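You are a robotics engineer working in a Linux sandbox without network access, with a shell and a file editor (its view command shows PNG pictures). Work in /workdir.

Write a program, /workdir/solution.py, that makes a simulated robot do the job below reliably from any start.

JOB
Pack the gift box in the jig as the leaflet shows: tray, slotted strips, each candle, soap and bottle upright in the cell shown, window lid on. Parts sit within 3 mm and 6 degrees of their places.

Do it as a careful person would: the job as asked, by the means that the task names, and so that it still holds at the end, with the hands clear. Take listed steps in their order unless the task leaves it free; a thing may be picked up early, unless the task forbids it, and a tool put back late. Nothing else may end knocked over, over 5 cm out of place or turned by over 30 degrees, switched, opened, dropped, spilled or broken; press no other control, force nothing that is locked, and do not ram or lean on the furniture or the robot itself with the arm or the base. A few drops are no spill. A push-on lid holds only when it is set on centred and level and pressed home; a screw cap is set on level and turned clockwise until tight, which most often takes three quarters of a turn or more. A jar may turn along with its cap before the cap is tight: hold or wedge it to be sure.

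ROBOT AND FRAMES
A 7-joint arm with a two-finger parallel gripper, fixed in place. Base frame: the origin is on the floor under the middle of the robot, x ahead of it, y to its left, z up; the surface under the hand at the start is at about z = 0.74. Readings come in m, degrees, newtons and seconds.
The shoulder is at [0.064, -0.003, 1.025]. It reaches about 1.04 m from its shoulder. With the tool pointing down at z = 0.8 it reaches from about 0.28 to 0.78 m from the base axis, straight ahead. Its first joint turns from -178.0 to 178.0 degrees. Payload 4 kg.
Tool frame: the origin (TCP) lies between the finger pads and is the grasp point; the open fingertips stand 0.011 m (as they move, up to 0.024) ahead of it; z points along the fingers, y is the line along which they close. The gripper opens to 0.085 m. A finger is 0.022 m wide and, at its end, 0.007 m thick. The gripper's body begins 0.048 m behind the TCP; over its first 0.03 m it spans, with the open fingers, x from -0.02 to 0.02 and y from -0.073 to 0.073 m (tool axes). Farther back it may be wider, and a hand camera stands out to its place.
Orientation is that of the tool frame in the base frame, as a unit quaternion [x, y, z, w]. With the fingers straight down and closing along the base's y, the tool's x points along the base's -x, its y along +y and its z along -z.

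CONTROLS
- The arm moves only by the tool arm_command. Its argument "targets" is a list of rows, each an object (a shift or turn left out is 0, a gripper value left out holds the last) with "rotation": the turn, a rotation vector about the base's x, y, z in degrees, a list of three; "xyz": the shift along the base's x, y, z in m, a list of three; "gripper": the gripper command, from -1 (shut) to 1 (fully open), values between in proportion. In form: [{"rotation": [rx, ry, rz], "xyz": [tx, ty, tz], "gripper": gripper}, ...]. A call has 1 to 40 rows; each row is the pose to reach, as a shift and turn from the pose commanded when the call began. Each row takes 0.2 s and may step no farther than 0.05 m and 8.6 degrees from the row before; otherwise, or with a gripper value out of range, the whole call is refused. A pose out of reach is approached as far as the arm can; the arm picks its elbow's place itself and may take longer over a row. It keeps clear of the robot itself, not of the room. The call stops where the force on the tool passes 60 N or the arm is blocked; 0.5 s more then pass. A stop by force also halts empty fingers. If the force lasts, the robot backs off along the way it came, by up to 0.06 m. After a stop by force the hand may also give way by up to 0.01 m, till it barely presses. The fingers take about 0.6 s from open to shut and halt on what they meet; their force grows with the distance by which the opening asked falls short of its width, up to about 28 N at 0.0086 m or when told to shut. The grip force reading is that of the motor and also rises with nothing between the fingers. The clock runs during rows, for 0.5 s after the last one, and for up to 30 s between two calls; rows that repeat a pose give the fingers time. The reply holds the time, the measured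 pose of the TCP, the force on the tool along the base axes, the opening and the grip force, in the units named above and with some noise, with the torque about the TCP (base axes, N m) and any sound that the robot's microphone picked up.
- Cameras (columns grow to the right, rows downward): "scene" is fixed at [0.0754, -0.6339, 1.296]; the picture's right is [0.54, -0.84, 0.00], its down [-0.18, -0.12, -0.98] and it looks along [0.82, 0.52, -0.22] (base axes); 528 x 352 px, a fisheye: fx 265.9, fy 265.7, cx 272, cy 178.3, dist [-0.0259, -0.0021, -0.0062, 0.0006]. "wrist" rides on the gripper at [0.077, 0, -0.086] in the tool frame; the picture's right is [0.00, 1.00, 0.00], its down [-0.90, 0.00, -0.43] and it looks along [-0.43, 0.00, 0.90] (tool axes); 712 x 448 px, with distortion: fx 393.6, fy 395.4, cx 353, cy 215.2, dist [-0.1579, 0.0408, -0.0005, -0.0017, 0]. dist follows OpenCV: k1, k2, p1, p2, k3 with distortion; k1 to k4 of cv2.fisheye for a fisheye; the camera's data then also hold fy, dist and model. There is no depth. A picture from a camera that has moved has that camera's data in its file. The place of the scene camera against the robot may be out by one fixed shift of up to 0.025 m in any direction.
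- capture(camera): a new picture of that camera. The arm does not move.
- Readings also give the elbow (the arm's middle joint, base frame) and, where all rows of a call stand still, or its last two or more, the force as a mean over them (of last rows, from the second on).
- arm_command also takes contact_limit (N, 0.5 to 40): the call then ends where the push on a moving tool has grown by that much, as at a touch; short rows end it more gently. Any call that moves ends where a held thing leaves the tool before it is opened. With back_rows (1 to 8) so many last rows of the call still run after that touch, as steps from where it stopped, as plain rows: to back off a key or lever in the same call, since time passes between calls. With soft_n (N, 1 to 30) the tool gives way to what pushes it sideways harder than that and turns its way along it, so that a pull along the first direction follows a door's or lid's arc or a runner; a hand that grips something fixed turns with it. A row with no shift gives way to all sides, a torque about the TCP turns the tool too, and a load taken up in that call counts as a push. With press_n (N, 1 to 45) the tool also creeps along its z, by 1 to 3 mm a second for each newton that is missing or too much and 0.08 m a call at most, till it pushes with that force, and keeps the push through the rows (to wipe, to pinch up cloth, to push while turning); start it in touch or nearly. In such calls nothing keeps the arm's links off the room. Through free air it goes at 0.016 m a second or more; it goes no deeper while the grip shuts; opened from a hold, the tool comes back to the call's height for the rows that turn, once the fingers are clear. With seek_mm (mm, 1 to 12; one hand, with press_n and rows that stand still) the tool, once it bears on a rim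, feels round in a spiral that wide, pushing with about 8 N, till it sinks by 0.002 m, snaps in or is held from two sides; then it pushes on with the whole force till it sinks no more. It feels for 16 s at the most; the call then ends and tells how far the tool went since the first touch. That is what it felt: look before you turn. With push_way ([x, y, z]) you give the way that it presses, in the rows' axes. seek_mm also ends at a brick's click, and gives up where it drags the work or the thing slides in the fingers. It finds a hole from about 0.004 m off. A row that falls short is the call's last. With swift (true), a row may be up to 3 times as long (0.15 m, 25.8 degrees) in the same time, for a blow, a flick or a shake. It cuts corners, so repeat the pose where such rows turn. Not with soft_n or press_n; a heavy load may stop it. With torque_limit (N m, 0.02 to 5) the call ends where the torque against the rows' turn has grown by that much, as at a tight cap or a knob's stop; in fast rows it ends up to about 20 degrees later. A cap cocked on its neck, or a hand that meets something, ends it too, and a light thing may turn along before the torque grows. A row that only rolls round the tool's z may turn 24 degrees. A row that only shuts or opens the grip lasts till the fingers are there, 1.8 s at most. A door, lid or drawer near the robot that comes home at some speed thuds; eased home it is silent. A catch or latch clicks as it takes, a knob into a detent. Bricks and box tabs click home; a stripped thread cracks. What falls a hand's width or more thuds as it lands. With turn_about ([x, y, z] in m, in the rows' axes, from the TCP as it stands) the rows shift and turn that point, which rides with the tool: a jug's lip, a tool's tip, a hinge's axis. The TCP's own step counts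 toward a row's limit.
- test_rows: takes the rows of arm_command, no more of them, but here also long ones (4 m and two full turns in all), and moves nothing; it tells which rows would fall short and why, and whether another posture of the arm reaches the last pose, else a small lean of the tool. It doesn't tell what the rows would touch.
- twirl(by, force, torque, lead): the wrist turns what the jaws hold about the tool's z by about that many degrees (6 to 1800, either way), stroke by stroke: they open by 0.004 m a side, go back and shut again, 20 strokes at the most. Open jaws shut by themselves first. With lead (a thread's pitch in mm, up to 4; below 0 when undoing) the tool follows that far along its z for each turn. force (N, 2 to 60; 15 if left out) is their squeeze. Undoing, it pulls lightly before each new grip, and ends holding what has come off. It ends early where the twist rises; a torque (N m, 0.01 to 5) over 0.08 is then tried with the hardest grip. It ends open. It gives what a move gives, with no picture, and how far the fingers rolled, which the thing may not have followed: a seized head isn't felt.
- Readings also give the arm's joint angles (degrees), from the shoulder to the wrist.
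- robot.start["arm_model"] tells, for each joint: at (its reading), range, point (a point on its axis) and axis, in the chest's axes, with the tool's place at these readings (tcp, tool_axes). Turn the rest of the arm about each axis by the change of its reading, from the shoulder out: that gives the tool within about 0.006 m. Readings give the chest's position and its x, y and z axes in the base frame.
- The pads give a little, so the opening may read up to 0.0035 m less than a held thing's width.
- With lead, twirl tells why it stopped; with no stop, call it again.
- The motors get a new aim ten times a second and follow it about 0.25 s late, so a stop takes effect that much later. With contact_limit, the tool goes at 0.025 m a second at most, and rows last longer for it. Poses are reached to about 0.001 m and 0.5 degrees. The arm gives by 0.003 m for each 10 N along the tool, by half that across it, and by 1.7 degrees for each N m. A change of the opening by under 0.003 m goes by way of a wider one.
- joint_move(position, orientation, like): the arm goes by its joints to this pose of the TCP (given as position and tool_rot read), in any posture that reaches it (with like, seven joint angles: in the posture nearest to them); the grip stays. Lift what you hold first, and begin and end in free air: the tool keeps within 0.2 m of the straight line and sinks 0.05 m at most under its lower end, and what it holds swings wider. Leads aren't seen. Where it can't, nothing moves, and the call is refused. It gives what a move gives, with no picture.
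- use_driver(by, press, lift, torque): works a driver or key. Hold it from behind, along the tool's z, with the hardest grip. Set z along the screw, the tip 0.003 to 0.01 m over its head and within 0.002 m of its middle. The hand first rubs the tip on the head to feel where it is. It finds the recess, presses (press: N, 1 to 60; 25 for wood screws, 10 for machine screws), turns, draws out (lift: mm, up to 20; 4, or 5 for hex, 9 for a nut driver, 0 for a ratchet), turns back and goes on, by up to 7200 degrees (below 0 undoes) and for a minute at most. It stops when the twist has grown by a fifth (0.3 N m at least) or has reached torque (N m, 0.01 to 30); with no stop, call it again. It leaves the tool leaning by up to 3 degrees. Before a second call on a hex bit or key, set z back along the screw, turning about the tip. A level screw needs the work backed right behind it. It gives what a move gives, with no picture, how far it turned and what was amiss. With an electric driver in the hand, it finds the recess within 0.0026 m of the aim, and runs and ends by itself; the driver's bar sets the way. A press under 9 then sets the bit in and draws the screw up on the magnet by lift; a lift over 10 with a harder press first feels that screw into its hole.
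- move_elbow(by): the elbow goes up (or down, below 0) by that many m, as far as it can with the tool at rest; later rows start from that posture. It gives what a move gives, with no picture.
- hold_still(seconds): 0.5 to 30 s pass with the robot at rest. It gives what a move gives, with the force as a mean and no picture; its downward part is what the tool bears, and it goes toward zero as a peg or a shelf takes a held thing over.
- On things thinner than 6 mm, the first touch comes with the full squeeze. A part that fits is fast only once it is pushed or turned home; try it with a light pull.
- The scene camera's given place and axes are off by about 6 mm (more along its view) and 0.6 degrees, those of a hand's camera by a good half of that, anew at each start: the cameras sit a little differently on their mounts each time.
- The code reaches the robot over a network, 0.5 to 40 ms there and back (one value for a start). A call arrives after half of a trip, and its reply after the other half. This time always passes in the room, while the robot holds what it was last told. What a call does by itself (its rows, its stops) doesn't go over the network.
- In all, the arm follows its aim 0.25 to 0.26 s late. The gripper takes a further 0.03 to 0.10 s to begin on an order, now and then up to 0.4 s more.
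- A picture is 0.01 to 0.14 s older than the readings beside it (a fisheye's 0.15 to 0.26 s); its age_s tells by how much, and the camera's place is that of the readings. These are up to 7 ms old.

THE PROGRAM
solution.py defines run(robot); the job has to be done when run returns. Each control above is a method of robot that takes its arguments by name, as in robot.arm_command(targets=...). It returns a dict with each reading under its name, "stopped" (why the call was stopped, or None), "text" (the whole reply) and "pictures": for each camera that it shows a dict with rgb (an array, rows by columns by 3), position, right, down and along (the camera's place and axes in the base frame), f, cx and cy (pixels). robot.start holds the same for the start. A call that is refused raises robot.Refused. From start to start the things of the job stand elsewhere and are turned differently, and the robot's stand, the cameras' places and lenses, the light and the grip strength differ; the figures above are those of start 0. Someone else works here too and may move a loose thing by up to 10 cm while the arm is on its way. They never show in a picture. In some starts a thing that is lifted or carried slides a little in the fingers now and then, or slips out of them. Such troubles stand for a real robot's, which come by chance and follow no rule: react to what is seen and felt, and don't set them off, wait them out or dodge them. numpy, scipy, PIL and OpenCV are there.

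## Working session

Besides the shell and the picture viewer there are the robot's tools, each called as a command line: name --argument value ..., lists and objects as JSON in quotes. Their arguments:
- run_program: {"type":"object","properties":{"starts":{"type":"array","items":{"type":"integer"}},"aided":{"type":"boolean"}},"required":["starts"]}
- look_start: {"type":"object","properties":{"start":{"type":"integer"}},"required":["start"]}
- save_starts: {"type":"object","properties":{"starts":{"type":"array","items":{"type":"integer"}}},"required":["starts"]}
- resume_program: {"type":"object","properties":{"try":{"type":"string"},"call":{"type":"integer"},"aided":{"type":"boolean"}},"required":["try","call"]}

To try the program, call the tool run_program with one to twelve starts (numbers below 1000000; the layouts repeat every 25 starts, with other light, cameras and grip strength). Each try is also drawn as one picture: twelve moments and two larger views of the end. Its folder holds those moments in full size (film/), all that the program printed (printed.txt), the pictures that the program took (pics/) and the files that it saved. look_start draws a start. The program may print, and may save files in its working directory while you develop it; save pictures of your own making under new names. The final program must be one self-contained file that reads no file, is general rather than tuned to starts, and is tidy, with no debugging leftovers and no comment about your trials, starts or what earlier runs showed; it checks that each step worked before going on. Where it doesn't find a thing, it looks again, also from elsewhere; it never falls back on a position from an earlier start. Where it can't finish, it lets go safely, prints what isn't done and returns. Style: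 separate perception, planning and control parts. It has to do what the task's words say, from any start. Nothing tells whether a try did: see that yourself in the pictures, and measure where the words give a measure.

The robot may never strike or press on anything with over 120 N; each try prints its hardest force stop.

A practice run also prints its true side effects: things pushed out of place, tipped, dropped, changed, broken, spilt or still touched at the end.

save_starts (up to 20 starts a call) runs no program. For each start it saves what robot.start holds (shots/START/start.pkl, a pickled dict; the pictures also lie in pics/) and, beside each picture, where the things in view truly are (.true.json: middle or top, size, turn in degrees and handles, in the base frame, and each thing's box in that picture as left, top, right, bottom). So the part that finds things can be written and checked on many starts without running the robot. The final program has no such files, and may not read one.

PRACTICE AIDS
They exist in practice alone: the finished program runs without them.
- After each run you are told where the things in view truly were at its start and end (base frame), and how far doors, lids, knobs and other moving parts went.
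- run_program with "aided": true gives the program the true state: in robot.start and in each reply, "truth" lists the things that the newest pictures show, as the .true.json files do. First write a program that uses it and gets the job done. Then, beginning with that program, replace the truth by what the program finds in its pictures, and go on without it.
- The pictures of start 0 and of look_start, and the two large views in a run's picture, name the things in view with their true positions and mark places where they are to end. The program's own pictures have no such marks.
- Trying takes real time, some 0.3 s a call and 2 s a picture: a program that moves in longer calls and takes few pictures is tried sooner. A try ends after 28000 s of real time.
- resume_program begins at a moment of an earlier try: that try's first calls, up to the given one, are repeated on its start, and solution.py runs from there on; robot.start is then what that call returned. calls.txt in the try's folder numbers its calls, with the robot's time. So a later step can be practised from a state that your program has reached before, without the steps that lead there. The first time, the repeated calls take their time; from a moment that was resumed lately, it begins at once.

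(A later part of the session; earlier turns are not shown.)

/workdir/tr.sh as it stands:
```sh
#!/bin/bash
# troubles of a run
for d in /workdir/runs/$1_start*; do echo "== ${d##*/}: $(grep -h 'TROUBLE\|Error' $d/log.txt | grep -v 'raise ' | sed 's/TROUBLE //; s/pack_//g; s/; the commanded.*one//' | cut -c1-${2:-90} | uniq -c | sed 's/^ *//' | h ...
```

```bash
cd /workdir && cat src/40_control.py; sed -n 1,330p src/50_job.py
```

```text
# ======================================================================================
# Control
# ======================================================================================

class Hand:
    """Moves the arm and the gripper, and keeps the latest readings."""

    def __init__(self, robot):
        self.robot, self.camera = robot, Camera()
        self._read(robot.start)
        self.aim, self.squeezing, self.touched = self.pose, False, False
        self.tool_in_camera = inverse(frame(LENS, self.pose[:3, :3].T @ camera_pose(robot.start["pictures"]["wrist"])[:3, :3]))

    def _read(self, reply):
        self.pose = frame(reply["position"], Rotation.from_quat(reply["tool_rot"]).as_matrix())
        self.opening, self.force, self.moment = reply["gripper_width"], np.array(reply["wrist_force"]), np.array(reply["moment"])
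        self.joints, self.stopped = np.array(reply["joint angles"]), reply["stopped"]

    def _call(self, control, **arguments):
        try:
            reply = getattr(self.robot, control)(**arguments)
        except self.robot.Refused as refusal:
            raise Trouble(f"the robot refused: {refusal}") from refusal
        if "position" in reply:
            self._read(reply)
        return reply

    def look(self):
        data = self._call("capture", camera="wrist")["pictures"]["wrist"]
        self.pose = camera_pose(data) @ self.tool_in_camera
        return Picture(data, self.camera, self.pose, self.opening)

    def follow(self, path, opening=None, **options):
        """Pass through poses, one row each. Returns whether the robot got to the end."""
        self.squeezing = self.squeezing if opening is None else opening == 0
        while path:
            rows = []
            for pose in path[:40]:
                swing = turn_vector(pose[:3, :3] @ self.aim[:3, :3].T)
                if norm(swing) > 165:
                    break
                rows.append({"xyz": (pose[:3, 3] - self.aim[:3, 3]).tolist(), "rotation": swing.tolist()})
                if opening is not None:
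                    rows[-1]["gripper"] = float(np.clip(2 * opening / WIDE_OPEN - 1, -1, 1))
            fell_short = "out of reach" in self._call("arm_command", targets=rows, **options)["text"]
            last, path = path[len(rows) - 1], path[len(rows):]
            miss = apart(self.pose, last)[0]
            self.aim = self.pose if self.stopped or fell_short or miss > 20 * MM else last
            if self.stopped or miss > 8 * MM:
                return False
        return True

    def move(self, path, opening=None):
        if not self.follow(path, opening):
            raise Trouble(f"a move ended early ({self.stopped})")

    def travel(self, path, opening):
        """In free air the hand is where it was told to be, which rids its aim of what pressing has left in it."""
        self.aim = self.pose
        self.move(path, opening)
        self.raise_elbow()

    def raise_elbow(self):
        """From move to move the elbow drifts sideways, until a joint would meet its stop."""
        if abs(self.joints[2]) > 22:
            self._call("move_elbow", by=0.3)
        self.aim = self.pose

    def go(self, goal, opening=None):
        self.move(straight(self.aim, goal), opening)

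    def settle(self, goal, within=0.9 * MM):
        """The arm wanders a little while it moves; take that out by small steps."""
        for _ in range(4):
            shift, swing = apart(self.pose, goal)
            if shift < within and swing < 0.5:
                break
            self.aim = self.pose
            self.go(blend(self.pose, goal, 0.8))
        self.aim = self.pose

    def feel(self, goal, force, step=5 * MM, **options):
        """Move slowly toward a pose until something pushes back. Returns how much of the way was left."""
        shift, swing = apart(self.aim, goal)
        way, count = unit(goal[:3, 3] - self.aim[:3, 3]), int(np.ceil(max(shift / step, swing / 1.5, 1)))
        self.touched = not self.follow([blend(self.aim, goal, (k + 1) / count) for k in range(count)], contact_limit=force, **options)
        left = (goal[:3, 3] - self.pose[:3, 3]) @ way
        if left > 3 * MM:
            self.relax()
        return left

    def relax(self):
        """Stop straining toward an aim that was not reached."""
        if apart(self.pose, self.aim)[0] > 2 * MM:
            self.follow(straight(self.aim, self.pose))
        self.aim = self.pose

    def press(self, path, way, force):
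        """Follow a path while pushing another way with a steady force."""
        self.follow(path, press_n=force, push_way=list(map(float, way)))
        self.aim = self.pose

    def bearing_point(self, height):
        """Where, at a given height, the thing that the hand presses down is borne."""
        lever = np.cross(self.force, self.moment) / max(self.force @ self.force, 1.0)
        return self.pose[:3, 3] + lever + self.force * (height - self.pose[2, 3] - lever[2]) / max(self.force[2], 1.0)

    def load(self):
        """The weight that hangs on the hand."""
        return -self._call("hold_still", seconds=3.0)["mean force"][2]

    def grip(self, opening):
        self.follow([self.aim], opening)

    def swing_to(self, tool):
        """Go to a pose by the joints, with the elbow up."""
        self._call("joint_move", position=tool[:3, 3].tolist(), like=posture(tool)[0].tolist(),
                   orientation=Rotation.from_matrix(tool[:3, :3]).as_quat().tolist())
        self.aim = self.pose


# ======================================================================================
# The job: looking round
# ======================================================================================

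BENCH_VIEWS = [(0.04, -0.07), (0.14, 0.12), (0.38, 0.10), (0.36, -0.07)]
SEARCH_SPOTS = list(product((-0.42, -0.2, 0.02, 0.24, 0.46), (-0.13, 0.09)))
ROUND_VIEWS = [{"spin": 80, "pitch": 12}, {"spin": 0, "pitch": -30}, {"spin": -80, "pitch": 12}]


class Explorer:
    """Moves about without touching anything, and keeps what is known about the bench."""

    def __init__(self, robot):
        self.hand = Hand(robot)
        self.bench = self.jig = self.pad = self.plan = self.layout = self.tray = self.tray_home = self.lid = None
        self.strips, self.goods = [], []
        self.held = self.in_hand = None
        self.jig_in_tray = frame()

    def parts(self, but=None):
        return [part for part in [self.tray, self.lid] + self.strips + self.goods if part not in (None, but, self.held)]

    def fixtures(self):
        return furniture(self.bench, self.jig, self.pad, self.plan)

    def obstacles(self, but=None):
        return self.fixtures() + [solid for part in self.parts(but) if not part.lost for solid in solids(part)]

    def travel(self, goal, opening=None):
        points = hand_skin(max(opening or 0, self.hand.opening))
        if self.held:
            points = np.concatenate([points, place(self.in_hand, part_skin(self.held.kind))])
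        self.hand.travel(route(self.hand.pose, goal, points, self.obstacles()), opening)

    def view(self, target, distance, **way):
        self.travel(viewpoint(target, distance, self.obstacles(), **way), None if self.held else WIDE_OPEN)
        return self.hand.look()

    def view_bench(self, x, y, distance, **way):
        return self.view(place(self.bench, (x, y, 0)), distance, **way)

    def view_round(self, target, distance):
        """Pictures of a place from up to three sides, beginning with the nearest."""
        pictures = []
        for way in ROUND_VIEWS[::1 if polar(self.hand.aim)[3] > 0 else -1]:
            try:
                pictures.append(self.view(target, distance, **way))
            except OutOfReach:
                continue
        return pictures

    def locate_jig(self):
        """Find the jig, and calibrate the camera on it from afar and from close by."""
        for azimuth in (30, 0, 60, 15, 45):
            self.hand.swing_to(from_polar((azimuth, 0.58, 1.15, 0, -25, 0)))
            pictures = [self.hand.look()]
            self.bench = find_jig(pictures)
            if self.bench is None:
                continue
            pictures += self.view_round(self.bench[:3, 3], 0.36)
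            pictures += self.view_round(place(self.bench, (-0.07, -0.045, 0)), 0.20)
            fit = calibrate_on_jig(self.bench, pictures)
            if fit.support > 0.5:
                self.bench = self.jig = fit.pose
                return
        raise Trouble("the jig was not found")

    def read_leaflet(self):
        for x, distance, spin in ((0.11, 0.29, -80), (0.06, 0.30, -50), (0.16, 0.27, -100), (0.1, 0.36, 0)):
            pictures = [self.view(place(self.bench, (x, 0.23, 0.025)), distance, spin=spin, pitch=-15, lean=30)]
            self.plan = find_plan(pictures, self.bench)
            self.layout = None if self.plan is None else read_plan(pictures, self.plan)
            if self.layout:
                return
        raise Trouble("the leaflet could not be read")

    def locate_rack_and_lid(self):
        for shift in (0.0, 0.05, -0.05):
            pictures = [self.view_bench(-0.33, y + shift, distance) for y, distance in ((0.17, 0.45), (-0.06, 0.33))]
            rack, lid = find_rack(pictures, self.bench), find_lid(pictures, place(self.bench, (-0.33, 0.15, 0)), 0.25)
            if rack and lid:
                self.strips, self.lid = [Part(kind, pose) for kind, pose in zip(RACK, rack)], Part("lid", lid.pose)
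                self.pad = level(rack[2], TABLE_HEIGHT + PAD_THICKNESS)
                return
        raise Trouble("the strips or the lid were not found")

    def locate_tray_and_goods(self):
        pictures = []
        for shift in (0.0, 0.06, -0.06):
            pictures += [self.view_bench(x + shift, y - shift / 2, 0.44) for x, y in BENCH_VIEWS]
            tray = find_tray(pictures, place(self.bench, (0.3, 0.1, 0)), 0.3)
            self.goods = find_goods(pictures, place(self.bench, (0.18, -0.02, 0)), 0.45)
            if tray and len(self.goods) >= len(self.layout):
                break
        if not tray:
            raise Trouble("the tray was not found")
        self.tray, self.tray_home = Part("tray", tray.pose), tray.pose

    def spot(self, part):
        """Look for a part from where the hand is. Returns whether it is still about where it was."""
        fresh, part.fresh = part.fresh, False
        before, pose = part.pose, None if fresh and tilt(part.pose) > 10 else refit(part, [self.hand.look()])
        if pose is None:
            part.lost = not fresh
            return fresh
        part.pose = nearest_likeness(Part(part.kind, pose), before)
        shift, swing = apart(part.pose, before)
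        return shift < 12 * MM and swing < 15

    def seek(self, part):
        """Look for a lost part, first about where it was and then all over the bench, and confirm it from close by."""
        known = [other for other in self.parts(part) if not other.lost] + [Part("jig", self.jig)]
        last = np.array([*part.middle[:2], TABLE_HEIGHT + 0.03])
        spots = sorted((place(self.bench, (x, y, 0.015)) for x, y in SEARCH_SPOTS), key=lambda spot: norm(spot - last))
        for centre in [last] + spots:
            for distance in (0.39, 0.28):
                pictures = self.view_round(centre, distance)
                pose = find_part(part, pictures, centre, known, self.fixtures()) if len(pictures) > 1 else None
                if pose is None:
                    break
                centre = Part(part.kind, pose).middle
            else:
                part.pose, part.lost, part.fresh = pose, False, True
                return
        raise Trouble(f"the {part.name} was not found")

    def measure_jig(self):
        """The jig is loose. Find it again, and return the picture of it."""
        picture = self.view(self.jig[:3, 3], 0.28, spin=polar(self.hand.aim)[3])
        pose = refit_jig(self.jig, [picture])
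        if pose is None:
            pose = find_jig(self.view_round(self.jig[:3, 3], 0.45))
            if pose is None:
                raise Trouble("the jig was not seen")
            self.jig = pose
            picture = self.view(self.jig[:3, 3], 0.28)
            pose = refit_jig(self.jig, [picture])
        self.jig = self.jig if pose is None else pose
        return picture

    def in_jig(self, pose):
        return norm(local(self.jig, pose[:3, 3])[:2]) < 4.5 * MM and pose[2, 3] < self.jig[2, 3] + 6 * MM and tilt(pose) < 2

    def measure_tray(self):
        """Measure the jig and the tray in it."""
        picture = self.measure_jig()
        pose = refit(Part("tray", self.jig), [picture])
        if pose is None or not self.in_jig(pose):
            self.tray.lost, self.tray.seat = True, None
            raise Trouble("the tray does not sit in the jig")
        self.move_tray(level(pose, self.jig[2, 3]))
        self.jig_in_tray = inverse(self.tray.pose) @ self.jig

    def track_tray(self, *pictures):
        """Correct the tray's pose from pictures taken close above it. Returns whether it was seen."""
        covers = [good for good in self.goods if good.seat is not None and good is not self.held]
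        if self.held in self.goods:
            covers.append(Part(self.held.kind, self.hand.pose @ self.in_hand))
        pose = refit_rim(self.tray.pose, pictures, [strip for strip in self.strips if strip.seat is not None], covers)
        if pose is not None:
            self.move_tray(pose)
        return pose is not None

    def move_tray(self, pose):
        self.tray.pose = pose
        for part in self.parts():
            if part.seat is not None:
                part.pose = pose @ part.seat


# ======================================================================================
# The job: taking things and putting them down
# ======================================================================================

DIP, DIP_GAP = 10 * MM, {"long": 8 * MM, "short": 6 * MM}
GROOVE_TAPS, ROCKING = np.array([4, 0, -1, 1, -2, 2, 0, -3, 3, -1, 1, -4, 4]) * MM, 1.6 * MM
CIRCLE = np.array([turn(Z * angle) @ X for angle in range(0, 360, 45)])


class Handler(Explorer):
    """Takes parts, carries them and fits them in."""

    def __init__(self, robot):
        super().__init__(robot)
        self.grip = None

    def holding(self):
        return self.hand.squeezing and 0.55 * self.grip.width < self.hand.opening < self.grip.approach - 3 * MM

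    def carrying(self, pose):
        """The pose of the tool that brings the held part to a pose."""
        return pose @ inverse(self.in_hand)

    def places_for(self, part):
        if part is self.tray:
            return [self.tray_home]
        return free_places(part.kind, resting_places(part.kind, self.pad, self.tray.pose, self.lid.pose), self.obstacles(but=part))

    def fetch(self, part, goal, aside=False):
        """Take a part so that it can go to its goal; if need be, or if asked, put it `aside` first."""
        for _ in range(6):
            if part.lost:
                self.seek(part)
            obstacles = self.obstacles(but=part) + part.snags
            choice = Choice() if aside else choose_grip(part, goal, obstacles, self.hand.aim)
            detour = choice.grip is None
            if detour:
                choice = choose_detour(part, goal, self.places_for(part), obstacles, self.hand.aim)
            if choice.grip is None or len(part.snags) > 2:
                self.shove(part)
                raise Trouble(f"the {part.name} could not be grasped where it was")
            part.pose = choice.pose
            self.travel(hovering(part.pose @ choice.grip.lift @ choice.grip.tool), choice.grip.approach)
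            if self.spot(part):
                self.take(part, choice.grip)
                if detour:
                    self.put_down([choice.goal])
                if aside or not detour:
                    return
        raise Trouble(f"the {part.name} could not be taken")

    def take(self, part, grip):
        """From above a part, close the fingers on it."""
        hand, tool = self.hand, part.pose @ grip.lift @ grip.tool
        tips = [(0, side * (grip.approach / 2 + 3 * MM), fingertip(grip.approach)) for side in (-1, 1)]
        part.snags += [Solid(tool @ frame(tip), box((6 * MM, 6 * MM), -6 * MM, 6 * MM)) for tip in tips]
        hand.go(backed(tool, RUN_IN), grip.approach)
        if hand.feel(backed(tool, -grip.deeper), 4.0) > grip.deeper + 5 * MM:
            part.lost = part.seat is None
            raise Trouble(f"the fingers met something on their way to the {part.name}")
        if hand.touched and grip.deeper:
            hand.go(backed(hand.pose, 2.5 * MM), grip.width + 6 * MM)
            hand.feel(backed(hand.aim, -7 * MM), 3.0, step=3.5 * MM)
        if hand.touched:
            hand.go(backed(hand.pose, fingertip(grip.width) - fingertip(hand.opening) + 0.3 * MM))
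        else:
            hand.settle(backed(tool, -grip.deeper), 2.0 * MM)
        slip = local(tool, hand.pose[:3, 3]) * (1, 0, 1)
        hand.grip(0.0)
        self.held, self.in_hand, self.grip = part, shifted(inverse(grip.tool), -slip), grip
        if not self.holding():
            raise Trouble(f"the fingers missed the {part.name}")
        part.snags = []

    def shove(self, part):
        """Push a part out of a place where it cannot be grasped; a flat strip is dragged under the fingertips."""
        hand, part.lost, part.snags = self.hand, True, []
        tool, stroke = choose_shove(part, self.obstacles(but=part), hand.aim, self.bench[:3, 3])
        self.travel(raised(tool, HOVER), 0.0)
        hand.go(raised(tool, 0.025))
        hand.feel(raised(tool, -4 * MM), 2.5)
        if lies_flat(part):
            hand.press([shifted(hand.aim, stroke * share) for share in np.linspace(0, 1, 9)], -Z, 4.0)
            hand.go(raised(hand.aim, 0.01))
        else:
            hand.go(raised(hand.pose, 0.8 * MM))
            hand.feel(shifted(hand.aim, stroke), 4.0)
            hand.go(shifted(hand.aim, -unit(stroke) * 3 * MM))

    def ease_out(self):
        """If the held strip is in the tray, rock it on its way out, and make sure that the light tray stays behind."""
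        hand, strip, pose = self.hand, self.held, self.hand.pose @ self.in_hand
        body = local(self.tray.pose, place(pose, part_skin(strip.kind)))
        depth = TRAY_HEIGHT - body[outside(*body.T[:2], RIM_OUTER) < 0, 2].min(initial=1.0)
        if depth < 5 * MM:
            return
        along = level(pose)[:3, 0]
        hand.move([shifted(hand.aim, Z * rise + along * ROCKING * np.sin(rise / MM)) for rise in np.arange(0, depth + 6 * MM, MM)])
        hand.go(raised(hand.aim, 0.03))
        if hand.load() > TRAY_WEIGHT * 0.7 and not self.track_tray(hand.look()):
            hand.feel(raised(hand.aim, -depth - 0.04), 3.0)
            self.release()
            strip.lost, self.tray.lost, self.tray.seat = True, True, None
            raise Trouble(f"the tray came up with the {strip.name}")

    def bring(self, goals, dip=0.0):
        """Bring the held part over the easiest of some goals. Returns the likeness of that goal which it is to take."""
        if self.held in self.strips:
            self.ease_out()
        options = [easiest(Part(self.held.kind, goal), inverse(self.in_hand), self.grip.width, self.grip.release, self.obstacles(),
                           self.hand.aim, strict=False, dip=dip) for goal in goals]
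        _, goal = min(options, key=lambda option: option[0], default=(np.inf, None))
        if goal is None:
            raise Trouble(f"the hand cannot bring the {self.held.name} to its place")
        self.travel(self.carrying(raised(goal, HOVER)))
        if not self.holding():
            raise Trouble(f"the {self.held.name} has slipped out of the fingers")
        return goal

    def carry(self, goal):
        """Bring the held part over its goal and see how it sits in the fingers. Returns that goal and the picture."""
        kind, hand = self.held.kind, self.hand
        goal, picture = self.bring([goal], DIP_ANGLE.get(kind, 0.0)), hand.look()
        self.in_hand = inverse(hand.pose) @ refit_held(Part(kind, hand.pose @ self.in_hand), picture)
        return goal, picture

    def carry_to_tray(self, seat):
        """Bring the held part over a seat in the tray, which may have moved. Returns its goal."""
        goal, picture = self.carry(self.tray.pose @ seat)
        place_in_tray = inverse(self.tray.pose) @ goal
        if not self.track_tray(picture):
            self.measure_tray()
            goal, picture = self.carry(self.tray.pose @ seat)
            place_in_tray = inverse(self.tray.pose) @ goal
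            self.track_tray(picture)
        return self.tray.pose @ place_in_tray

    def release(self):
        self.hand.grip(self.grip.release)
        self.held.pose, self.held = self.hand.pose @ self.in_hand, None
        self.hand.go(raised(self.hand.aim, HOVER))

    def square_strip(self, places):
        """Press the held strip onto a support, so that it sits squarely in the fingers."""
        hand, tool = self.hand, self.carrying(self.bring(places))
        hand.go(raised(tool, 0.035))
        hand.feel(raised(tool, -0.012), 10.0, soft_n=1.0)
        excess = hand.pose[2, 3] - tool[2, 3]
        hand.settle(raised(tool, excess + 0.5 * MM), 1.2 * MM)
        self.in_hand = inverse(hand.pose) @ raised(hand.pose @ self.in_hand, -excess)

    def put_down(self, places):
        """Put the held part down for a while."""
        hand, part = self.hand, self.held
        part.seat = None
        if part.kind in STRIP_LENGTH:
            self.square_strip(places)
        else:
            tool = self.carrying(self.bring(places))
            hand.go(raised(tool, 0.035))
```

```bash
cd /workdir && sed -n 331,680p src/50_job.py; cat dev.py
```

```text
            hand.feel(raised(tool, -0.015), 3.0, step=7 * MM)
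        self.release()
        part.lost, part.fresh = part in (self.tray, self.lid), lies_flat(part)

    def set_down(self, goal):
        """From just above it, stand the held part exactly at its goal."""
        hand, tool = self.hand, self.carrying(goal)
        if hand.feel(raised(tool, 4 * MM), 3.0, step=10 * MM) > 12 * MM:
            raise Trouble(f"the {self.held.name} met something on its way down")
        if hand.touched:
            tool = raised(tool, hand.pose[2, 3] - tool[2, 3])
        for _ in range(3):
            hand.settle(raised(tool, 3.5 * MM), 1.2 * MM)
            hand.feel(raised(tool, -6 * MM), 2.0, step=5 * MM)
            if norm(hand.pose[:2, 3] - tool[:2, 3]) < 1.2 * MM:
                break

    def nudge(self, part, goal):
        """Shift a part by a few millimetres."""
        choice = choose_grip(part, goal, self.obstacles(but=part) + part.snags, self.hand.aim)
        if choice.grip is None:
            return
        goal, part.pose = goal @ inverse(nearest_likeness(part, goal)) @ choice.pose, choice.pose
        self.travel(hovering(part.pose @ choice.grip.tool), choice.grip.approach)
        self.take(part, choice.grip)
        self.set_down(goal)
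        self.release()

    def lower_onto(self, goal, entry, force):
        """Lower the held tray or lid into a close fit that begins `entry` above its goal, and press it home.

        Where a side catches, the torque tells which one, and the part is slid off that edge.
        """
        hand, tool = self.hand, self.carrying(goal)
        half, sense = (LID_HALF, 1) if self.held is self.lid else (TRAY_HALF, -1)
        hand.go(raised(tool, entry + 5 * MM))
        hand.settle(raised(tool, entry + 5 * MM), 0.8 * MM)
        if hand.feel(raised(tool, entry - 8 * MM), 2.0, step=6 * MM) > 16 * MM:
            raise Trouble(f"something lies under the {self.held.name}")
        for _ in range(7):
            if hand.pose[2, 3] > tool[2, 3] + entry - 6 * MM:
                hand.press([hand.aim] * 4, -Z, 3.5)
            if hand.pose[2, 3] < tool[2, 3] + entry - 6 * MM:
                hand.feel(raised(hand.aim, tool[2, 3] - 8 * MM - hand.aim[2, 3]), force, step=6 * MM, soft_n=1.0)
                if hand.pose[2, 3] < tool[2, 3] + 4 * MM:
                    return
                break
            share = local(goal, hand.bearing_point(goal[2, 3] + entry))[:2] / half
            step = goal[:3, :2] @ (sense * np.sign(share) * (np.abs(share) > 0.75 * np.abs(share).max())) * 0.6 * MM
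            if norm((hand.pose[:3, 3] + 3 * step - tool[:3, 3])[:2]) > 6 * MM:
                break
            hand.press([shifted(hand.aim, k * step) for k in (1, 2, 3, 3)], -Z, 2.0)
        raise Trouble(f"the {self.held.name} does not go in")

    def slot_in(self, goal):
        """Dip one end of the held strip, keep it against the wall, lower the other end and push both home."""
        hand, kind, along, across = self.hand, self.held.kind, goal[:3, 0], goal[:3, 1]
        end, angle = X * STRIP_LENGTH[kind] / 2, DIP_ANGLE[kind]
        on_rim = shifted(goal, Z * (TRAY_HEIGHT - TRAY_FLOOR) - along * DIP_GAP[kind])
        tipped = swung(on_rim, place(on_rim, end), across * angle)
        above, dipped = (self.carrying(tipped @ frame(Z * height)) for height in (4 * MM, -DIP))
        hand.go(above)
        hand.settle(above)
        if hand.feel(dipped, 3.0, step=7 * MM) > 3 * MM:
            raise Misfit("the strip's first end missed its place")
        self.meet_wall(along, across)
        against, rim = hand.aim, place(hand.aim @ self.in_hand, end + Z * DIP)
        hand.press([swung(against, rim, -across * angle * share) for share in np.linspace(0.1, 1.45, 10).clip(0, 1)], along, 1.6)
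        if abs(hand.moment @ across) > 0.35:
            hand.go(shifted(against, -along * 4 * MM))
            raise Misfit("the strip's second end missed its place")
        hand.go(shifted(hand.aim, -along * 2.0 * MM))
        self.push_home(self.carrying(goal)[2, 3])

    def meet_wall(self, along, across):
        """Push the held strip's dipped end against the wall. A long one taps along it until it sinks into its groove."""
        hand, start, depths = self.hand, self.hand.aim, []
        for side in GROOVE_TAPS if self.held.kind == "long" else [0]:
            if side or depths:
                back = shifted(hand.aim, -along * 5 * MM) if depths else start
                aside = shifted(back, across * (side - (back[:3, 3] - start[:3, 3]) @ across))
                hand.move([back, aside])
            hand.press([hand.aim] * (14 if depths else 24), along, 1.6)
            depths.append((hand.pose[:3, 3] - start[:3, 3]) @ along)
            if depths[-1] > DIP_GAP[self.held.kind] + 12 * MM:
                break
            if self.held.kind == "short" or depths[-1] > min(depths) + 2.3 * MM:
                return
        hand.go(shifted(hand.aim, -along * 5 * MM))
        raise Misfit("the strip's first end did not find its place on the wall")

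    def push_home(self, height):
        """Push the held strip down, giving way sideways; where it catches on a slot's mouth, rub it round."""
        hand = self.hand
        for radius in (1.3 * MM, 2.2 * MM, 3 * MM, None):
            hand.feel(raised(hand.aim, height - hand.aim[2, 3] - 6 * MM), 10.0, soft_n=1.0)
            if not self.holding():
                raise Trouble("the strip slipped")
            if hand.pose[2, 3] < height + 5 * MM:
                return
            if radius:
                caught = hand.pose
                for part in np.split(CIRCLE * radius, 4):
                    hand.press([frame((*(caught[:3, 3] + offset)[:2], hand.aim[2, 3]), caught[:3, :3]) for offset in part], -Z, 3.0)
                    if hand.pose[2, 3] < caught[2, 3] - 3 * MM:
                        break
        raise Misfit("the strip did not go down")

    def back_off(self):
        """After a mishap, get the hand back into free air."""
        hand, part = self.hand, self.held
        hand.relax()
        if part and not self.holding():
            now = hand.pose @ self.in_hand
            part.pose = blend(now, part.pose, min(0.5, 0.12 / max(apart(now, part.pose)[0], MM)))
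            part.lost, part.seat, self.held = True, None, None
            if hand.opening > 1.5 * MM:
                hand.grip(self.grip.approach)
        if self.held in self.strips:
            self.ease_out()
        if hand.pose[2, 3] < CRUISE_HEIGHT + 0.04:
            hand.feel(backed(hand.aim, 0.04), 15.0, step=10 * MM, soft_n=1.0)
            hand.aim = hand.pose

    def let_go(self):
        """Before giving up, set down whatever the hand holds, if need be right where it is."""
        self.back_off()
        if not self.held:
            return
        try:
            self.put_down(self.places_for(self.held))
        except Trouble:
            if self.held:
                self.hand.feel(raised(self.hand.aim, TABLE_HEIGHT - self.hand.aim[2, 3]), 3.0, step=10 * MM)
                self.release()


# ======================================================================================
# The job: the steps of the leaflet
# ======================================================================================

STRIP_SEATS = ([("long", frame((0, y * CELL, TRAY_FLOOR))) for y in (0.5, -0.5)]
               + [("short", flat((x * CELL, 0, TRAY_FLOOR), 90)) for x in (-1, 0, 1)])
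CELL_SEATS = {cell: frame(cell_centre(*cell) + Z * TRAY_FLOOR) for cell in product(range(3), range(4))}
LID_SEAT = frame(Z * TRAY_STEP)
SETBACKS = 10


def misplacement(pose, goal, half=(0.0, 0.0)):
    """How far the worst corner of a part lies beside its place."""
    corners = np.array(list(product((-half[0], half[0]), (-half[1], half[1]), [0.0])))
    return norm((place(pose, corners) - place(goal, corners))[:, :2]).max()


def occupant(parts, seat):
    return next((part for part in parts if part and part.seat is not None and np.allclose(part.seat, seat)), None)


class Packer(Handler):
    """Each step checks its result, and is taken up again whenever that result does not hold."""

    def __init__(self, robot):
        super().__init__(robot)
        self.centred = self.checked = False

    def pending(self):
        """The name and the action of each step that is still to do, in their order."""
        steps = [("finding the jig", self.jig is not None, self.locate_jig),
                 ("reading the leaflet", self.layout, self.read_leaflet),
                 ("finding the strips and the lid", self.lid, self.locate_rack_and_lid),
                 ("finding the tray and the goods", self.tray, self.locate_tray_and_goods),
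                 ("putting the tray into the jig", occupant([self.tray], frame()), self.pack_tray)]
        steps += [(f"setting in strip {index + 1}", occupant(self.strips, seat), partial(self.pack_strip, kind, seat))
                  for index, (kind, seat) in enumerate(STRIP_SEATS)]
        steps += [("centring the tray", self.centred, self.centre_tray)]
        steps += [(f"filling row {cell[0] + 1}, column {cell[1] + 1}", occupant(self.goods, seat), partial(self.pack_good, cell))
                  for cell, seat in CELL_SEATS.items()]
        steps += [("checking the goods", self.checked, self.check_goods),
                  ("putting the lid on", occupant([self.lid], LID_SEAT), self.pack_lid)]
        return [(name, action) for name, done, action in steps if not done]

    def recover(self):
        """After a mishap: empty the hand, find what has gone astray, and clear the jig."""
        self.back_off()
        self.checked = False
        if self.held:
            self.put_down(self.places_for(self.held))
        if self.tray is None:
            return
        for part in self.parts():
            if part.lost and part in self.goods and sum(good.kind == part.kind for good in self.goods) > 4:
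                self.goods.remove(part)
            elif part.lost:
                self.seek(part)
        if self.tray.seat is None:
            self.centred = False
            self.tray.seat = frame() if self.in_jig(self.tray.pose) else None
        for part, seat in ((self.lid, LID_SEAT), (self.tray, frame())):
            if part.seat is None and clearance(place(part.pose, part_skin(part.kind)), [room_above(self.jig)], 1.0) < 0:
                self.fetch(part, self.jig @ seat, aside=True)
        if self.tray.seat is not None:
            self.measure_tray()
            if all(good.seat is None for good in self.goods):
                self.press_strips()

    def pack_tray(self):
        self.measure_jig()
        self.fetch(self.tray, self.jig)
        self.lower_onto(self.carry(self.jig)[0], BLOCK_HEIGHT, 5.0)
        self.release()
        self.measure_tray()
        self.tray.seat = frame()

    def pack_strip(self, kind, seat):
        strip = next(strip for strip in reversed(self.strips) if strip.kind == kind and strip.seat is None)
        self.fetch(strip, self.tray.pose @ seat)
        for tries_left in (2, 1, 0):
            try:
                self.slot_in(self.carry_to_tray(seat))
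                break
            except Misfit:
                if not (tries_left and self.holding()):
                    raise
                self.back_off()
                self.square_strip([pose for pose in self.places_for(strip) if tilt(pose) < 45])
        strip.seat = seat
        self.release()

    def press_strips(self):
        """Press on the outer crossings, where one strip may have lifted another, and feel that they are down."""
        for long_seat, short_seat in ((STRIP_SEATS[a][1], STRIP_SEATS[b][1]) for a, b in ((0, 2), (1, 2), (1, 4), (0, 4))):
            under, over = occupant(self.strips, long_seat), occupant(self.strips, short_seat)
            above = place(self.tray.pose, (short_seat[0, 3], long_seat[1, 3], TRAY_HEIGHT + MM))
            tool = poke(above, range(0, 360, 45), self.obstacles(), self.hand.aim) if under else None
            if tool is None:
                continue
            self.travel(raised(tool, 0.035), 0.0)
            self.hand.feel(raised(tool, -8 * MM), 10.0, step=8 * MM)
            if self.hand.pose[2, 3] > tool[2, 3] + 2 * MM:
                strip = over or under
                strip.lost, strip.seat = True, None
                raise Trouble(f"the {strip.name} stands proud")

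    def centre_tray(self):
        """The tray has some play between the jig's blocks."""
        self.press_strips()
        for nudges_left in (2, 1, 0):
            self.measure_tray()
            if not nudges_left or misplacement(self.tray.pose, self.jig, TRAY_HALF - CELL / 2) < 1.5 * MM:
                break
            self.nudge(self.tray, self.jig)
        self.centred = True

    def choose_good(self, kind, goal):
        """A good that is lost or lies on the tray goes first, and otherwise the handiest."""
        def cost(good):
            if good.lost or outside(*local(self.tray.pose, good.middle)[:2], JIG_HALF) < 0:
                return -1
            return choose_grip(good, goal, self.obstacles(but=good), self.hand.aim).cost

        if not any(good.kind == kind and good.seat is None for good in self.goods):
            self.goods.append(Part(kind, self.bench @ frame(X * 0.3), lost=True))
        return min((good for good in self.goods if good.kind == kind and good.seat is None), key=cost)

    def midway(self, seat):
        """The tray has some play, so a good is stood midway between its places as reckoned from the tray and from the jig."""
        return blend(seat, self.jig_in_tray @ seat, 0.5)

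    def astray(self, good):
        return max(misplacement(good.pose, self.tray.pose @ seat) for seat in (good.seat, self.jig_in_tray @ good.seat)) > 2.0 * MM

    def pack_good(self, cell):
        seat = CELL_SEATS[cell]
        good = self.choose_good(self.layout[cell], self.tray.pose @ seat)
        self.fetch(good, self.tray.pose @ seat)
        goal = self.carry_to_tray(self.midway(seat))
        if self.hand.feel(self.carrying(raised(goal, TRAY_HEIGHT + 6 * MM)), 3.0, step=10 * MM) > 5 * MM:
            raise Trouble(f"something lies in the {good.name}'s way")
        self.set_down(goal)
        good.seat = seat
        self.release()
        self.centre_good(good)

    def measure_goods(self, goods, *pictures):
        """Correct the poses of packed goods from pictures. Returns those that were not seen standing in their cells."""
        self.track_tray(*pictures)
        poses = [refit_in_cell(Part(good.kind, self.tray.pose @ good.seat), pictures) for good in goods]
        for good, pose in zip(goods, poses):
            good.pose = good.pose if pose is None else pose
        return [good for good, pose in zip(goods, poses) if pose is None]

    def centre_good(self, good):
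        """From above a packed good, measure it against its cell, and shift it until it stands in the middle."""
        for nudges_left in (2, 1, 0):
            if self.measure_goods([good], self.hand.look()) and self.measure_goods([good], *self.view_round(good.top, 0.22)):
                good.lost, good.seat = True, None
                raise Trouble(f"the {good.name} does not stand in its cell")
            if not (nudges_left and self.astray(good)):
                return
            self.nudge(good, self.tray.pose @ self.midway(good.seat))

    def check_goods(self):
        """Measure all goods at once from three sides, which is more exact, and shift those that need it."""
        goods = [occupant(self.goods, seat) for seat in CELL_SEATS.values()]
        self.measure_tray()
        for nudges_left in (3, 2, 1, 0):
            unseen = self.measure_goods(goods, *self.view_round(self.tray.top, 0.27))
            strays = [good for good in goods if nudges_left and good not in unseen and self.astray(good)]
            for good in strays:
                self.nudge(good, self.tray.pose @ self.midway(good.seat))
            if not strays:
                break
        for good in unseen:
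            self.travel(viewpoint(good.top, 0.18, self.obstacles(), pitch=0))
            self.centre_good(good)
        self.checked = True

    def pack_lid(self):
        self.fetch(self.lid, self.tray.pose @ LID_SEAT)
        goal, _ = self.carry(self.tray.pose @ LID_SEAT)
        self.lower_onto(goal, TRAY_HEIGHT - TRAY_STEP, 11.0)
        self.release()
        pose = refit_seated_lid(goal, [self.view(self.lid.top, 0.28, spin=polar(self.hand.aim)[3])])
        if pose is None or misplacement(pose, goal) > 4 * MM:
            self.lid.lost = True
            raise Trouble("the lid does not sit on the tray")
        self.lid.seat = LID_SEAT


def run(robot):
    packer, setbacks, upset = Packer(robot), Counter(), False
    while pending := packer.pending():
        name, action = pending[0]
        try:
            packer.recover() if upset else action()
            upset = False
        except (Trouble, ValueError, IndexError, cv2.error) as trouble:  # an odd picture can upset a fit, too
            setbacks[name], upset = setbacks[name] + 1, True
            print(f"Setback while {name}: {trouble}.")
            if setbacks[name] > SETBACKS:
                with suppress(Trouble):
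                    packer.let_go()
                print(f"Stopped. Not done: {'; '.join(name for name, _ in pending)}.")
                return
    print("The gift box is packed.")
import pickle as _pk, time as _tm, traceback as _tb, re as _re, zlib as _zl
np.set_printoptions(precision=4, suppress=True, linewidth=200)
_SHOTS, _T0, _JOB, _N = [], _tm.time(), [], [0]
def ps(T): return 'None' if T is None else f'{(T[:3,3]*1000).round(1)} yaw {bearing(T[:3,0]):.2f} lean {turn_vector(T[:3,:3]@turn(Z*-bearing(T[:3,0])))[:2].round(2)}'
def pj(T): return ps(T if T is None or _JOB[0].jig is None else inverse(_JOB[0].jig) @ T)
def log(*a):
    with open('log.txt', 'a') as f: f.write(_re.sub(r'\[ +', '[', _re.sub(r'(?<=\S) +', ' ', ' '.join(map(str, a)))) + '\n')
def _stack():
    return '>'.join(f.name for f in _tb.extract_stack() if f.name in _NAMES)
_call0 = Hand._call
def _call(self, control, **k):
    r = _call0(self, control, **k); _N[0] += 1
    if control == 'capture':
        c = dict(r['pictures']['wrist']); T = camera_pose(c) @ self.tool_in_camera
        c.update(tag=_stack(), tp=T[:3,3], tR=T[:3,:3], w=self.opening, truth=r.get('truth'), call=_N[0], mount=self.camera.mount.copy(), jig=_JOB[0].jig)
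        _SHOTS.append(c); log(f'#{_N[0]} PIC {len(_SHOTS)-1} {_stack()}')
    else:
        e = ''
        if control == 'arm_command':
            row = k['targets'][-1]; want = frame(self.aim[:3,3] + row['xyz'], turn(row['rotation']) @ self.aim[:3,:3])
            e = f'n{len(k["targets"])} e{(local(want,self.pose[:3,3])*1000).round(1)} {apart(self.pose,want)[1]:.1f}' + (f' J{self.joints.round()} model{posture(want)[0].round()} {posture(want)[1]:.3f}' if apart(self.pose,want)[0] > 5.5*MM and not self.stopped and 'press' not in _stack() and 'feel' not in _stack() else '')
        if 'travel' in _stack(): e += f' j{self.joints[:3].round()}'
        if control == 'move_elbow': e += ' ' + r['text'][:100].replace('\n', ' ')
        p = self.pose[:3,3] if _JOB[0].jig is None else local(_JOB[0].jig, self.pose[:3,3])
        log(f'#{_N[0]} t{r["time"]:.0f} {_stack()} {e} p{(p*1000).round(1)} F{(self.force@self.pose[:3,:3]).round(1)} M{(self.moment@self.pose[:3,:3]).round(2)} w{self.opening*1000:.1f}', ('STOP ' + _re.sub('the force on the tool changed by.*', 'touch', str(self.stopped)).replace('stopped in ', '')) if self.stopped else '', [l for l in r['text'].split('\n') if 'sound' in l or 'hear' in l] or '')
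    return r
Hand._call = _call
_NAMES = {n for c in (Explorer, Handler, Packer, Hand) for n in vars(c)} - {'pending', 'view_round', '_call', 'follow', 'move', 'look', 'view_bench', 'view', 'go', 'carry_to_tray'}
_fit0 = fit_edges
_FITS = []
def fit_edges(guess, outline, pictures, reach, slack, calibrate=False):
    f = _fit0(guess, outline, pictures, reach, slack, calibrate); _FITS.append(f); return f
def _wrap(name):
    f0 = globals()[name]
    def f(part, *a, **k):
        n = len(_FITS); r = f0(part, *a, **k)
        if not isinstance(part, Part): part = Part('tray' if 'rim' in name else 'lid' if 'lid' in name else 'jig', part)
        d = '' if r is None else f'moved {(local(part.pose, r[:3,3])*1000).round(1)} {turn_vector(part.pose[:3,:3].T@r[:3,:3]).round(1)}'
        if name == 'find_part': _SHOTS[-1].update(state=_pk.loads(_pk.dumps(_state())), mid=a[1], npic=len(a[0]), kind=part.kind)
        if _SHOTS: _SHOTS[-1].setdefault('fits', []).append((part.kind, part.pose.copy(), r, name))
        log('   ', name, part.kind, pj(r), d, ' '.join(f'{x.support:.2f}/{x.count}' for x in _FITS[n:][-6:])); return r
    globals()[name] = f
for _n in ('refit', 'refit_held', 'refit_in_cell', 'refit_rim', 'refit_jig', 'find_part', 'refit_seated_lid'): _wrap(_n)
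_init0 = Explorer.__init__
def _init(self, robot): _JOB.append(self); self.jig = None; _init0(self, robot)
Explorer.__init__ = _init
_tinit = Trouble.__init__
def _trouble(self, *a): _tinit(self, *a); log('TROUBLE', *a, '|', _stack())
_print = print
def print(*a):
    log('PRINT', *a)
    if not str(a[0]).startswith('Setback'): _print(str(a[0])[:90])
Trouble.__init__ = _trouble
def _state():
    j = _JOB[0]
    pk = lambda p: None if p is None else (p.kind, p.pose, p.seat, p.lost, p.fresh)
    return dict(bench=j.bench, jig=j.jig, pad=j.pad, plan=j.plan, layout=j.layout, tray=pk(j.tray), lid=pk(j.lid), strips=[pk(p) for p in j.strips], goods=[pk(p) for p in j.goods], mount=j.hand.camera.mount, cast=j.hand.camera.cast, home=j.tray_home, centred=j.centred, checked=j.checked)
_STEP = [0]
def checkpoint(name):
    _pk.dump(dict(_state(), call=_N[0], step=_STEP[0]), open(f'state_{name}.pkl', 'wb')); log('CHECKPOINT', name, _N[0], 'real', round(_tm.time() - _T0))
def restore(job, s):
    A = lambda x: None if x is None else np.array(x)
    un = lambda p: None if p is None else Part(p[0], A(p[1]), A(p[2]), *p[3:])
    job.bench, job.jig, job.pad, job.plan, job.layout = A(s['bench']), A(s['jig']), A(s['pad']), A(s['plan']), s['layout']
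    job.tray, job.lid, job.strips, job.goods = un(s['tray']), un(s['lid']), [un(p) for p in s['strips']], [un(p) for p in s['goods']]
    job.hand.camera.mount, job.hand.camera.cast = np.array(s['mount']), np.array(s['cast']); _STEP[0] = s['step']
    job.tray_home, job.centred, job.checked = A(s.get('home')), s.get('centred', s['step'] > 10), s.get('checked', False)
    if s['step'] > 4 and 'home' not in s: job.tray.seat = frame()
_UNTIL = [None]
class _Stop(Exception): pass
_pending0 = Packer.pending
def _pending(self):
    r = _pending0(self); n = 25 - len(r)
    if n > _STEP[0]: _STEP[0] = n; checkpoint(f's{n:02d}')
    if _UNTIL[0] and n >= _UNTIL[0] and not self.held: raise _Stop
    return r
Packer.pending = _pending
_main = run
def run(robot):
    try: _main(robot)
    except _Stop: pass
    except Exception: log(_tb.format_exc()); _print(_tb.format_exc()[-130:])
    finally:
        _pk.dump(_SHOTS, open('shots.pkl', 'wb'))
        if _JOB: checkpoint('end')

_take0 = Handler.take
def _take(self, part, grip):
    log('TAKE', part.kind, pj(part.pose), f'tilt {tilt(part.pose):.0f} w{grip.width*1000:.0f}/{grip.approach*1000:.0f} lift{tilt(grip.lift):.0f} slant{180-tilt(part.pose@grip.lift@grip.tool):.0f}'); _take0(self, part, grip)
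Handler.take = _take
```

```bash
cd /workdir && bash tr.sh 053 120 12; grep -n -B25 -A25 'no free path' runs/053_start118/log.txt | cut -c1-220 | head -90
```

```text
== 053_start117: 1 a move ended early (the held thing left the tool (injected)) | strip>carry>bring>travel>travel|1 a move ended early (the held thing left the tool (injected)) | good>carry>bring>travel>travel|1 a move ended early (stopped in row 9: the held thing left the tool) | good>carry>bring>travel>travel|2 a move ended early (the held thing left the tool (injected)) | good>carry>bring>travel>travel|10 the candle was not found | recover>seek|
== 053_start118: 1 a move ended early (the held thing left the tool (injected)) | strip>carry>bring>travel>travel|1 there is no free path | strip>carry>bring>travel|1 a move ended early (the held thing left the tool (injected)) | good>carry>bring>travel>travel|1 a move ended early (the held thing left the tool (injected)) | lid>carry>bring>travel>travel|
== 053_start120: 1 the strip's first end did not find its place on the wall | strip>slot_in>meet_wall|1 a move ended early (the held thing left the tool (injected)) | strip>carry>bring>travel>travel|1 a move ended early (stopped in row 7: the held thing left the tool) | strip>carry>bring>travel>travel|1 a move ended early (the held thing left the tool (injected)) | good>carry>bring>travel>travel|1 the fingers missed the soap | good>fetch>take|1 a move ended early (stopped in row 7: the held thing left the tool) | good>carry>bring>travel>travel|
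== 053_start125: 1 a move ended early (the held thing left the tool (injected)) | strip>carry>bring>travel>travel|1 the long strip could not be grasped where it was | strip>fetch|1 a move ended early (the held thing left the tool (injected)) | good>carry>bring>travel>travel|1 a move ended early (the held thing left the tool (injected)) | lid>carry>bring>travel>travel|
== 053_start126: 1 a move ended early (the held thing left the tool (injected)) | strip>carry>bring>travel>travel|3 a move ended early (the held thing left the tool (injected)) | good>carry>bring>travel>travel|
== 053_start127: 3 a move ended early (the held thing left the tool (injected)) | good>carry>bring>travel>travel|
== 053_start128: 1 a move ended early (the held thing left the tool (injected)) | strip>carry>bring>travel>travel|3 a move ended early (the held thing left the tool (injected)) | good>carry>bring>travel>travel|1 a move ended early (stopped in row 8: the held thing left the tool) | good>carry>bring>travel>travel|1 a move ended early (the held thing left the tool (injected)) | lid>carry>bring>travel>travel|
== 053_start129: 1 a move ended early (the held thing left the tool (injected)) | strip>carry>bring>travel>travel|2 a move ended early (the held thing left the tool (injected)) | good>carry>bring>travel>travel|1 the fingers missed the bottle | good>fetch>take|1 a move ended early (the held thing left the tool (injected)) | good>carry>bring>travel>travel|1 a move ended early (the held thing left the tool (injected)) | lid>carry>bring>travel>travel|
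160-#128 PIC 29 recover>seek
161-#129 t206 recover>seek>travel>travel n13 e[0.1 1.1 -1. ] 0.4 j[22. 40. 27.] p[-6.6 12.3 226.1] F[0.2 -0.3 0.4] M[0.01 0. -0. ] w84.9 
162-#130 t207 recover>seek>travel>travel>raise_elbow j[17. 39. 17.] time: 207.3 position: [0.5913, 0.1451, 0.9799] tool_rot: [0.854, -0.51, -0.093, -0.054] wrist_force: p[-7.1 12. 225.9] F[-0.1 -0. 0.4] M[0. -0.01 -0. ] 
163-#131 PIC 30 recover>seek
164-    find_part short [-52. -6.1 42.4] yaw -75.30 lean [-23.74 86.81] moved [6.3 -65.2 -7.1] [-14.7 -118.2 118.8] 0.53/50 0.86/83 0.77/83 0.74/84 0.62/72 0.75/83
165-#132 t211 recover>measure_tray>measure_jig>travel>travel n6 e[0.2 0.5 -1.2] 0.1 j[51. 38. 30.] p[-62.9 -34. 173. ] F[-0.1 -0.1 0.5] M[0. 0.04 0. ] w84.9 
166-#133 t212 recover>measure_tray>measure_jig>travel>travel>raise_elbow j[44. 37. 18.] time: 211.9 position: [0.5451, 0.2009, 0.9274] tool_rot: [0.843, -0.509, 0.147, 0.09] wrist_force: [p[-62.9 -34.3 173.4] F[0.3 -0.2 
167-#134 PIC 31 recover>measure_tray>measure_jig
168-    refit_jig jig [-0.1 -0.3 0. ] yaw -0.06 lean [0. 0.] moved [-0.1 -0.3 0. ] [0. 0. -0.1] 0.89/101
169-    refit tray [-1.2 0.8 0.3] yaw 0.02 lean [-0.25 0.15] moved [-1.2 0.8 0.3] [-0.3 0.2 0. ] 0.18/17 0.98/172 0.48/129 0.68/186
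170-#135 t214 recover>press_strips>travel>travel n4 e[-0.7 2.6 2. ] 0.2 j[38. 43. 14.] p[-59.2 18.6 100.4] F[-0.3 -0.6 -0.4] M[0.03 0. 0. ] w0.0 
171-#136 t216 recover>press_strips>feel n6 e[2.4 -2.2 -6.7] 0.1 p[-62.6 22. 66.6] F[0.5 1.4 -2.1] M[-0. 0.02 0.03] w0.0 STOP row 6: touch 
172-#137 t220 recover>press_strips>travel>travel n16 e[-0.6 -0.9 1. ] 0.3 j[8. 43. -24.] p[-54.4 -26.8 99.2] F[-0.8 -0.1 -0.1] M[-0.01 0.02 -0.01] w0.0 
173-#138 t221 recover>press_strips>travel>travel>raise_elbow j[11. 42. -18.] time: 220.9 position: [0.5523, 0.1926, 0.8532] tool_rot: [0.925, 0.38, 0.002, 0.001] wrist_force: [0 p[-54.4 -26.8 99.2] F[0.3 0.1 0.2] M[0.01 
174-#139 t223 recover>press_strips>feel n6 e[0.2 -0.7 -9.3] 0.3 p[-54.8 -26.1 66.5] F[-1.3 0.1 -2.6] M[-0.04 -0.03 -0.03] w0.0 STOP row 6: touch 
175-#140 t225 recover>press_strips>travel>travel n7 e[-2.8 0.5 0.7] 0.4 j[-2. 39. -19.] p[54.2 -27.3 99.5] F[-0.3 0.9 0.4] M[-0.01 -0.03 -0.01] w0.0 
176-#141 t228 recover>press_strips>feel n6 e[1.7 0.7 -6.6] 0.4 p[51.1 -24. 63.8] F[0.1 0.1 -1.3] M[0.01 0.01 0.02] w0.0 STOP row 6: touch 
177-#142 t230 recover>press_strips>travel>travel n5 e[-2. 1.3 -0.3] 0.3 j[-1. 45. -18.] p[54.1 26.8 100.5] F[0.5 1.2 0.2] M[0.01 -0. -0.05] w0.0 
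178-#143 t232 recover>press_strips>feel n6 e[0.4 0.6 -6.6] 0.3 p[51.9 28. 63.8] F[-0.5 0.9 -1.9] M[0. 0.03 -0.01] w0.0 STOP row 6: touch 
179-#144 t238 pack_strip>fetch>travel>travel n26 e[-0.6 0.6 0.6] 0.4 j[-46. 89. -93.] p[6.9 -2.2 130.7] F[-0.8 0.5 0. ] M[-0.02 -0.02 -0.01] w53.6 
180-#145 t240 pack_strip>fetch>travel>travel>raise_elbow j[-46. 80. -79.] time: 239.7 position: [0.5765, 0.1317, 0.8843] tool_rot: [-0.07, 0.882, 0.467, 0.008] wrist_force: [p[6.4 -2.5 130.3] F[-0.1 0.8 0.1] M[0.03 -0.01
181-TAKE short [-51.8 -5.8 42.4] yaw -75.24 lean [-23.84 86.79] tilt 90 w3/53 lift35 slant55
182-#146 t241 pack_strip>fetch>take n3 e[-0.6 2.1 0.5] 0.3 p[6.1 -2.4 85. ] F[-1.2 0.4 0. ] M[0.06 0.06 0.03] w53.6 
183-#147 t243 pack_strip>fetch>take>feel n6 e[0.1 0.5 1. ] 0.3 p[-15.6 -8. 67.3] F[0.1 -0.2 -1. ] M[-0.02 0.01 0.02] w53.6 
184-#148 t244 pack_strip>fetch>take>grip n1 e[0.1 0.9 -0.7] 0.2 p[-15.5 -8.2 68.4] F[0. 2.5 -0.6] M[-0.11 0.01 0.1 ] w3.4 
185:TROUBLE there is no free path | pack_strip>carry>bring>travel
186:PRINT Setback while setting in strip 4: there is no free path.
187-#149 t246 recover>back_off>feel n4 e[-0.3 0.3 0.1] 0.3 p[16.2 -0.8 91.6] F[0.3 0.4 -0.9] M[0.02 -0.01 0.01] w3.3 
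188-#150 t251 recover>put_down>square_strip>bring>travel>travel n18 e[0.3 0.5 0.3] 0.2 j[48. 68. -1.] p[-339.2 -53.5 121.6] F[-0.2 1. -0.5] M[-0.02 -0. 0. ] w3.3 
189-#151 t252 recover>put_down>square_strip n3 e[0.2 0.5 0.6] 0.3 p[-339. -53.5 81.3] F[-0.2 0.1 -1.1] M[0.01 0.04 0.05] w3.3 
190-#152 t254 recover>put_down>square_strip>feel n10 e[-2.4 2. -16.7] 0.5 p[-339.5 -52. 51.8] F[0.1 -0.2 -1.2] M[0.02 -0.03 -0. ] w3.3 STOP row 10: touch 
191-#153 t255 recover>put_down>square_strip>settle n1 e[0.6 0.1 0. ] 0.2 p[-339.6 -53.5 52.1] F[-1.1 0.3 -0.8] M[0.01 0.01 0.01] w3.3 
192-#154 t256 recover>put_down>release>grip n1 e[-0. 0.1 0. ] 0.0 p[-339.6 -53.4 52.1] F[-0.4 0.5 -0.2] M[-0.01 -0.01 -0.02] w14.1 
193-#155 t258 recover>put_down>release n4 e[-1.9 0. 1.1] 0.0 p[-337.5 -53.4 126.3] F[1. -1.1 -0.7] M[0.04 -0.02 -0.02] w14.1 
194-#156 t261 recover>measure_tray>measure_jig>travel>travel n12 e[3.1 -1.4 0. ] 0.2 j[-10. 26. -12.] p[59.4 -33.9 172.8] F[-0.2 0.5 0.7] M[-0.02 -0.01 0.04] w84.8 
195-#157 PIC 32 recover>measure_tray>measure_jig
196-    refit_jig jig [0.5 0.5 -0. ] yaw -0.03 lean [-0. -0.] moved [0.5 0.5 -0. ] [-0. -0. -0.] 0.97/111
197-    refit tray [-0.4 0.9 0.2] yaw 0.04 lean [0.02 -0.13] moved [-0.4 0.9 0.2] [0. -0.1 0. ] 0.09/8 0.98/175 0.54/147 0.64/175
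198-#158 t263 recover>press_strips>travel>travel n7 e[-0.5 0.6 -0.6] 0.5 j[16. 47. -6.] p[-52.9 27.9 100.8] F[-0.5 0.3 0. ] M[-0. -0.01 0. ] w0.0 
199-#159 t265 recover>press_strips>feel n6 e[-1.1 -1.1 -6.7] 0.2 p[-52.3 26.2 63.9] F[-0.1 -0.9 -0.6] M[0. 0.04 0.05] w0.0 STOP row 6: touch 
200-#160 t267 recover>press_strips>travel>travel n5 e[0.5 -0.2 1.5] 0.3 j[16. 41. -8.] p[-53.9 -25.9 98.7] F[0.1 0.4 0.1] M[-0.01 -0.01 -0.01] w0.0 
201-#161 t269 recover>press_strips>feel n6 e[-0.3 -0.5 -6.9] 0.2 p[-53.1 -26.2 64.1] F[-0.3 -0.2 -0.1] M[0.01 0. 0.01] w0.0 STOP row 6: touch 
202-#162 t271 recover>press_strips>travel>travel n7 e[1.1 1. 0.1] 0.4 j[4. 38. -8.] p[51.5 -24.5 100.1] F[0.8 -1.1 1. ] M[0.01 -0. -0. ] w0.0 
203-#163 t274 recover>press_strips>feel n6 e[-0.1 -1.5 -6.5] 0.3 p[52.7 -27. 63.7] F[-0.4 -1. -0.3] M[0. -0.01 -0. ] w0.0 STOP row 6: touch 
204-#164 t275 recover>press_strips>travel>travel n5 e[-0.3 2.3 -1.4] 0.1 j[4. 44. -9.] p[52.9 29.8 101.6] F[0.2 0.6 -0. ] M[0.02 0.04 -0. ] w0.0 
205-#165 t278 recover>press_strips>feel n6 e[-0.1 -0.5 -6.6] 0.2 p[52.7 27. 63.8] F[-0.4 -0.1 -1.1] M[0.05 0.03 -0.03] w0.0 STOP row 6: touch 
206-#166 t282 pack_strip>fetch>travel>travel n14 e[-1.2 -0.7 1.5] 0.3 j[42. 59. -9.] p[-336.4 -54.5 111.1] F[0.2 -1. 0.7] M[0. -0.02 0.01] w17.9 
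207-#167 PIC 33 pack_strip>fetch>spot
208-    refit short [-329. -53.9 -1.8] yaw -177.86 lean [-0.08 0.22] moved [0.7 0.2 -0.1] [-0. -0. -0.2] 0.74/70
209-TAKE short [-329. -53.9 -1.8] yaw -177.86 lean [-0.08 0.22] tilt 0 w3/18 lift0 slant0
210-#168 t283 pack_strip>fetch>take n3 e[1.2 -0.2 -0.5] 0.3 p[-339.5 -54.4 66.1] F[-0.8 0.1 0.5] M[0.02 -0.05 0.01] w17.9 
211-#169 t285 pack_strip>fetch>take>feel n6 e[0.7 -0.4 -0.5] 0.3 p[-339. -54.6 38.1] F[-0.2 0.2 -0.6] M[-0.02 -0.01 -0. ] w17.9 
```

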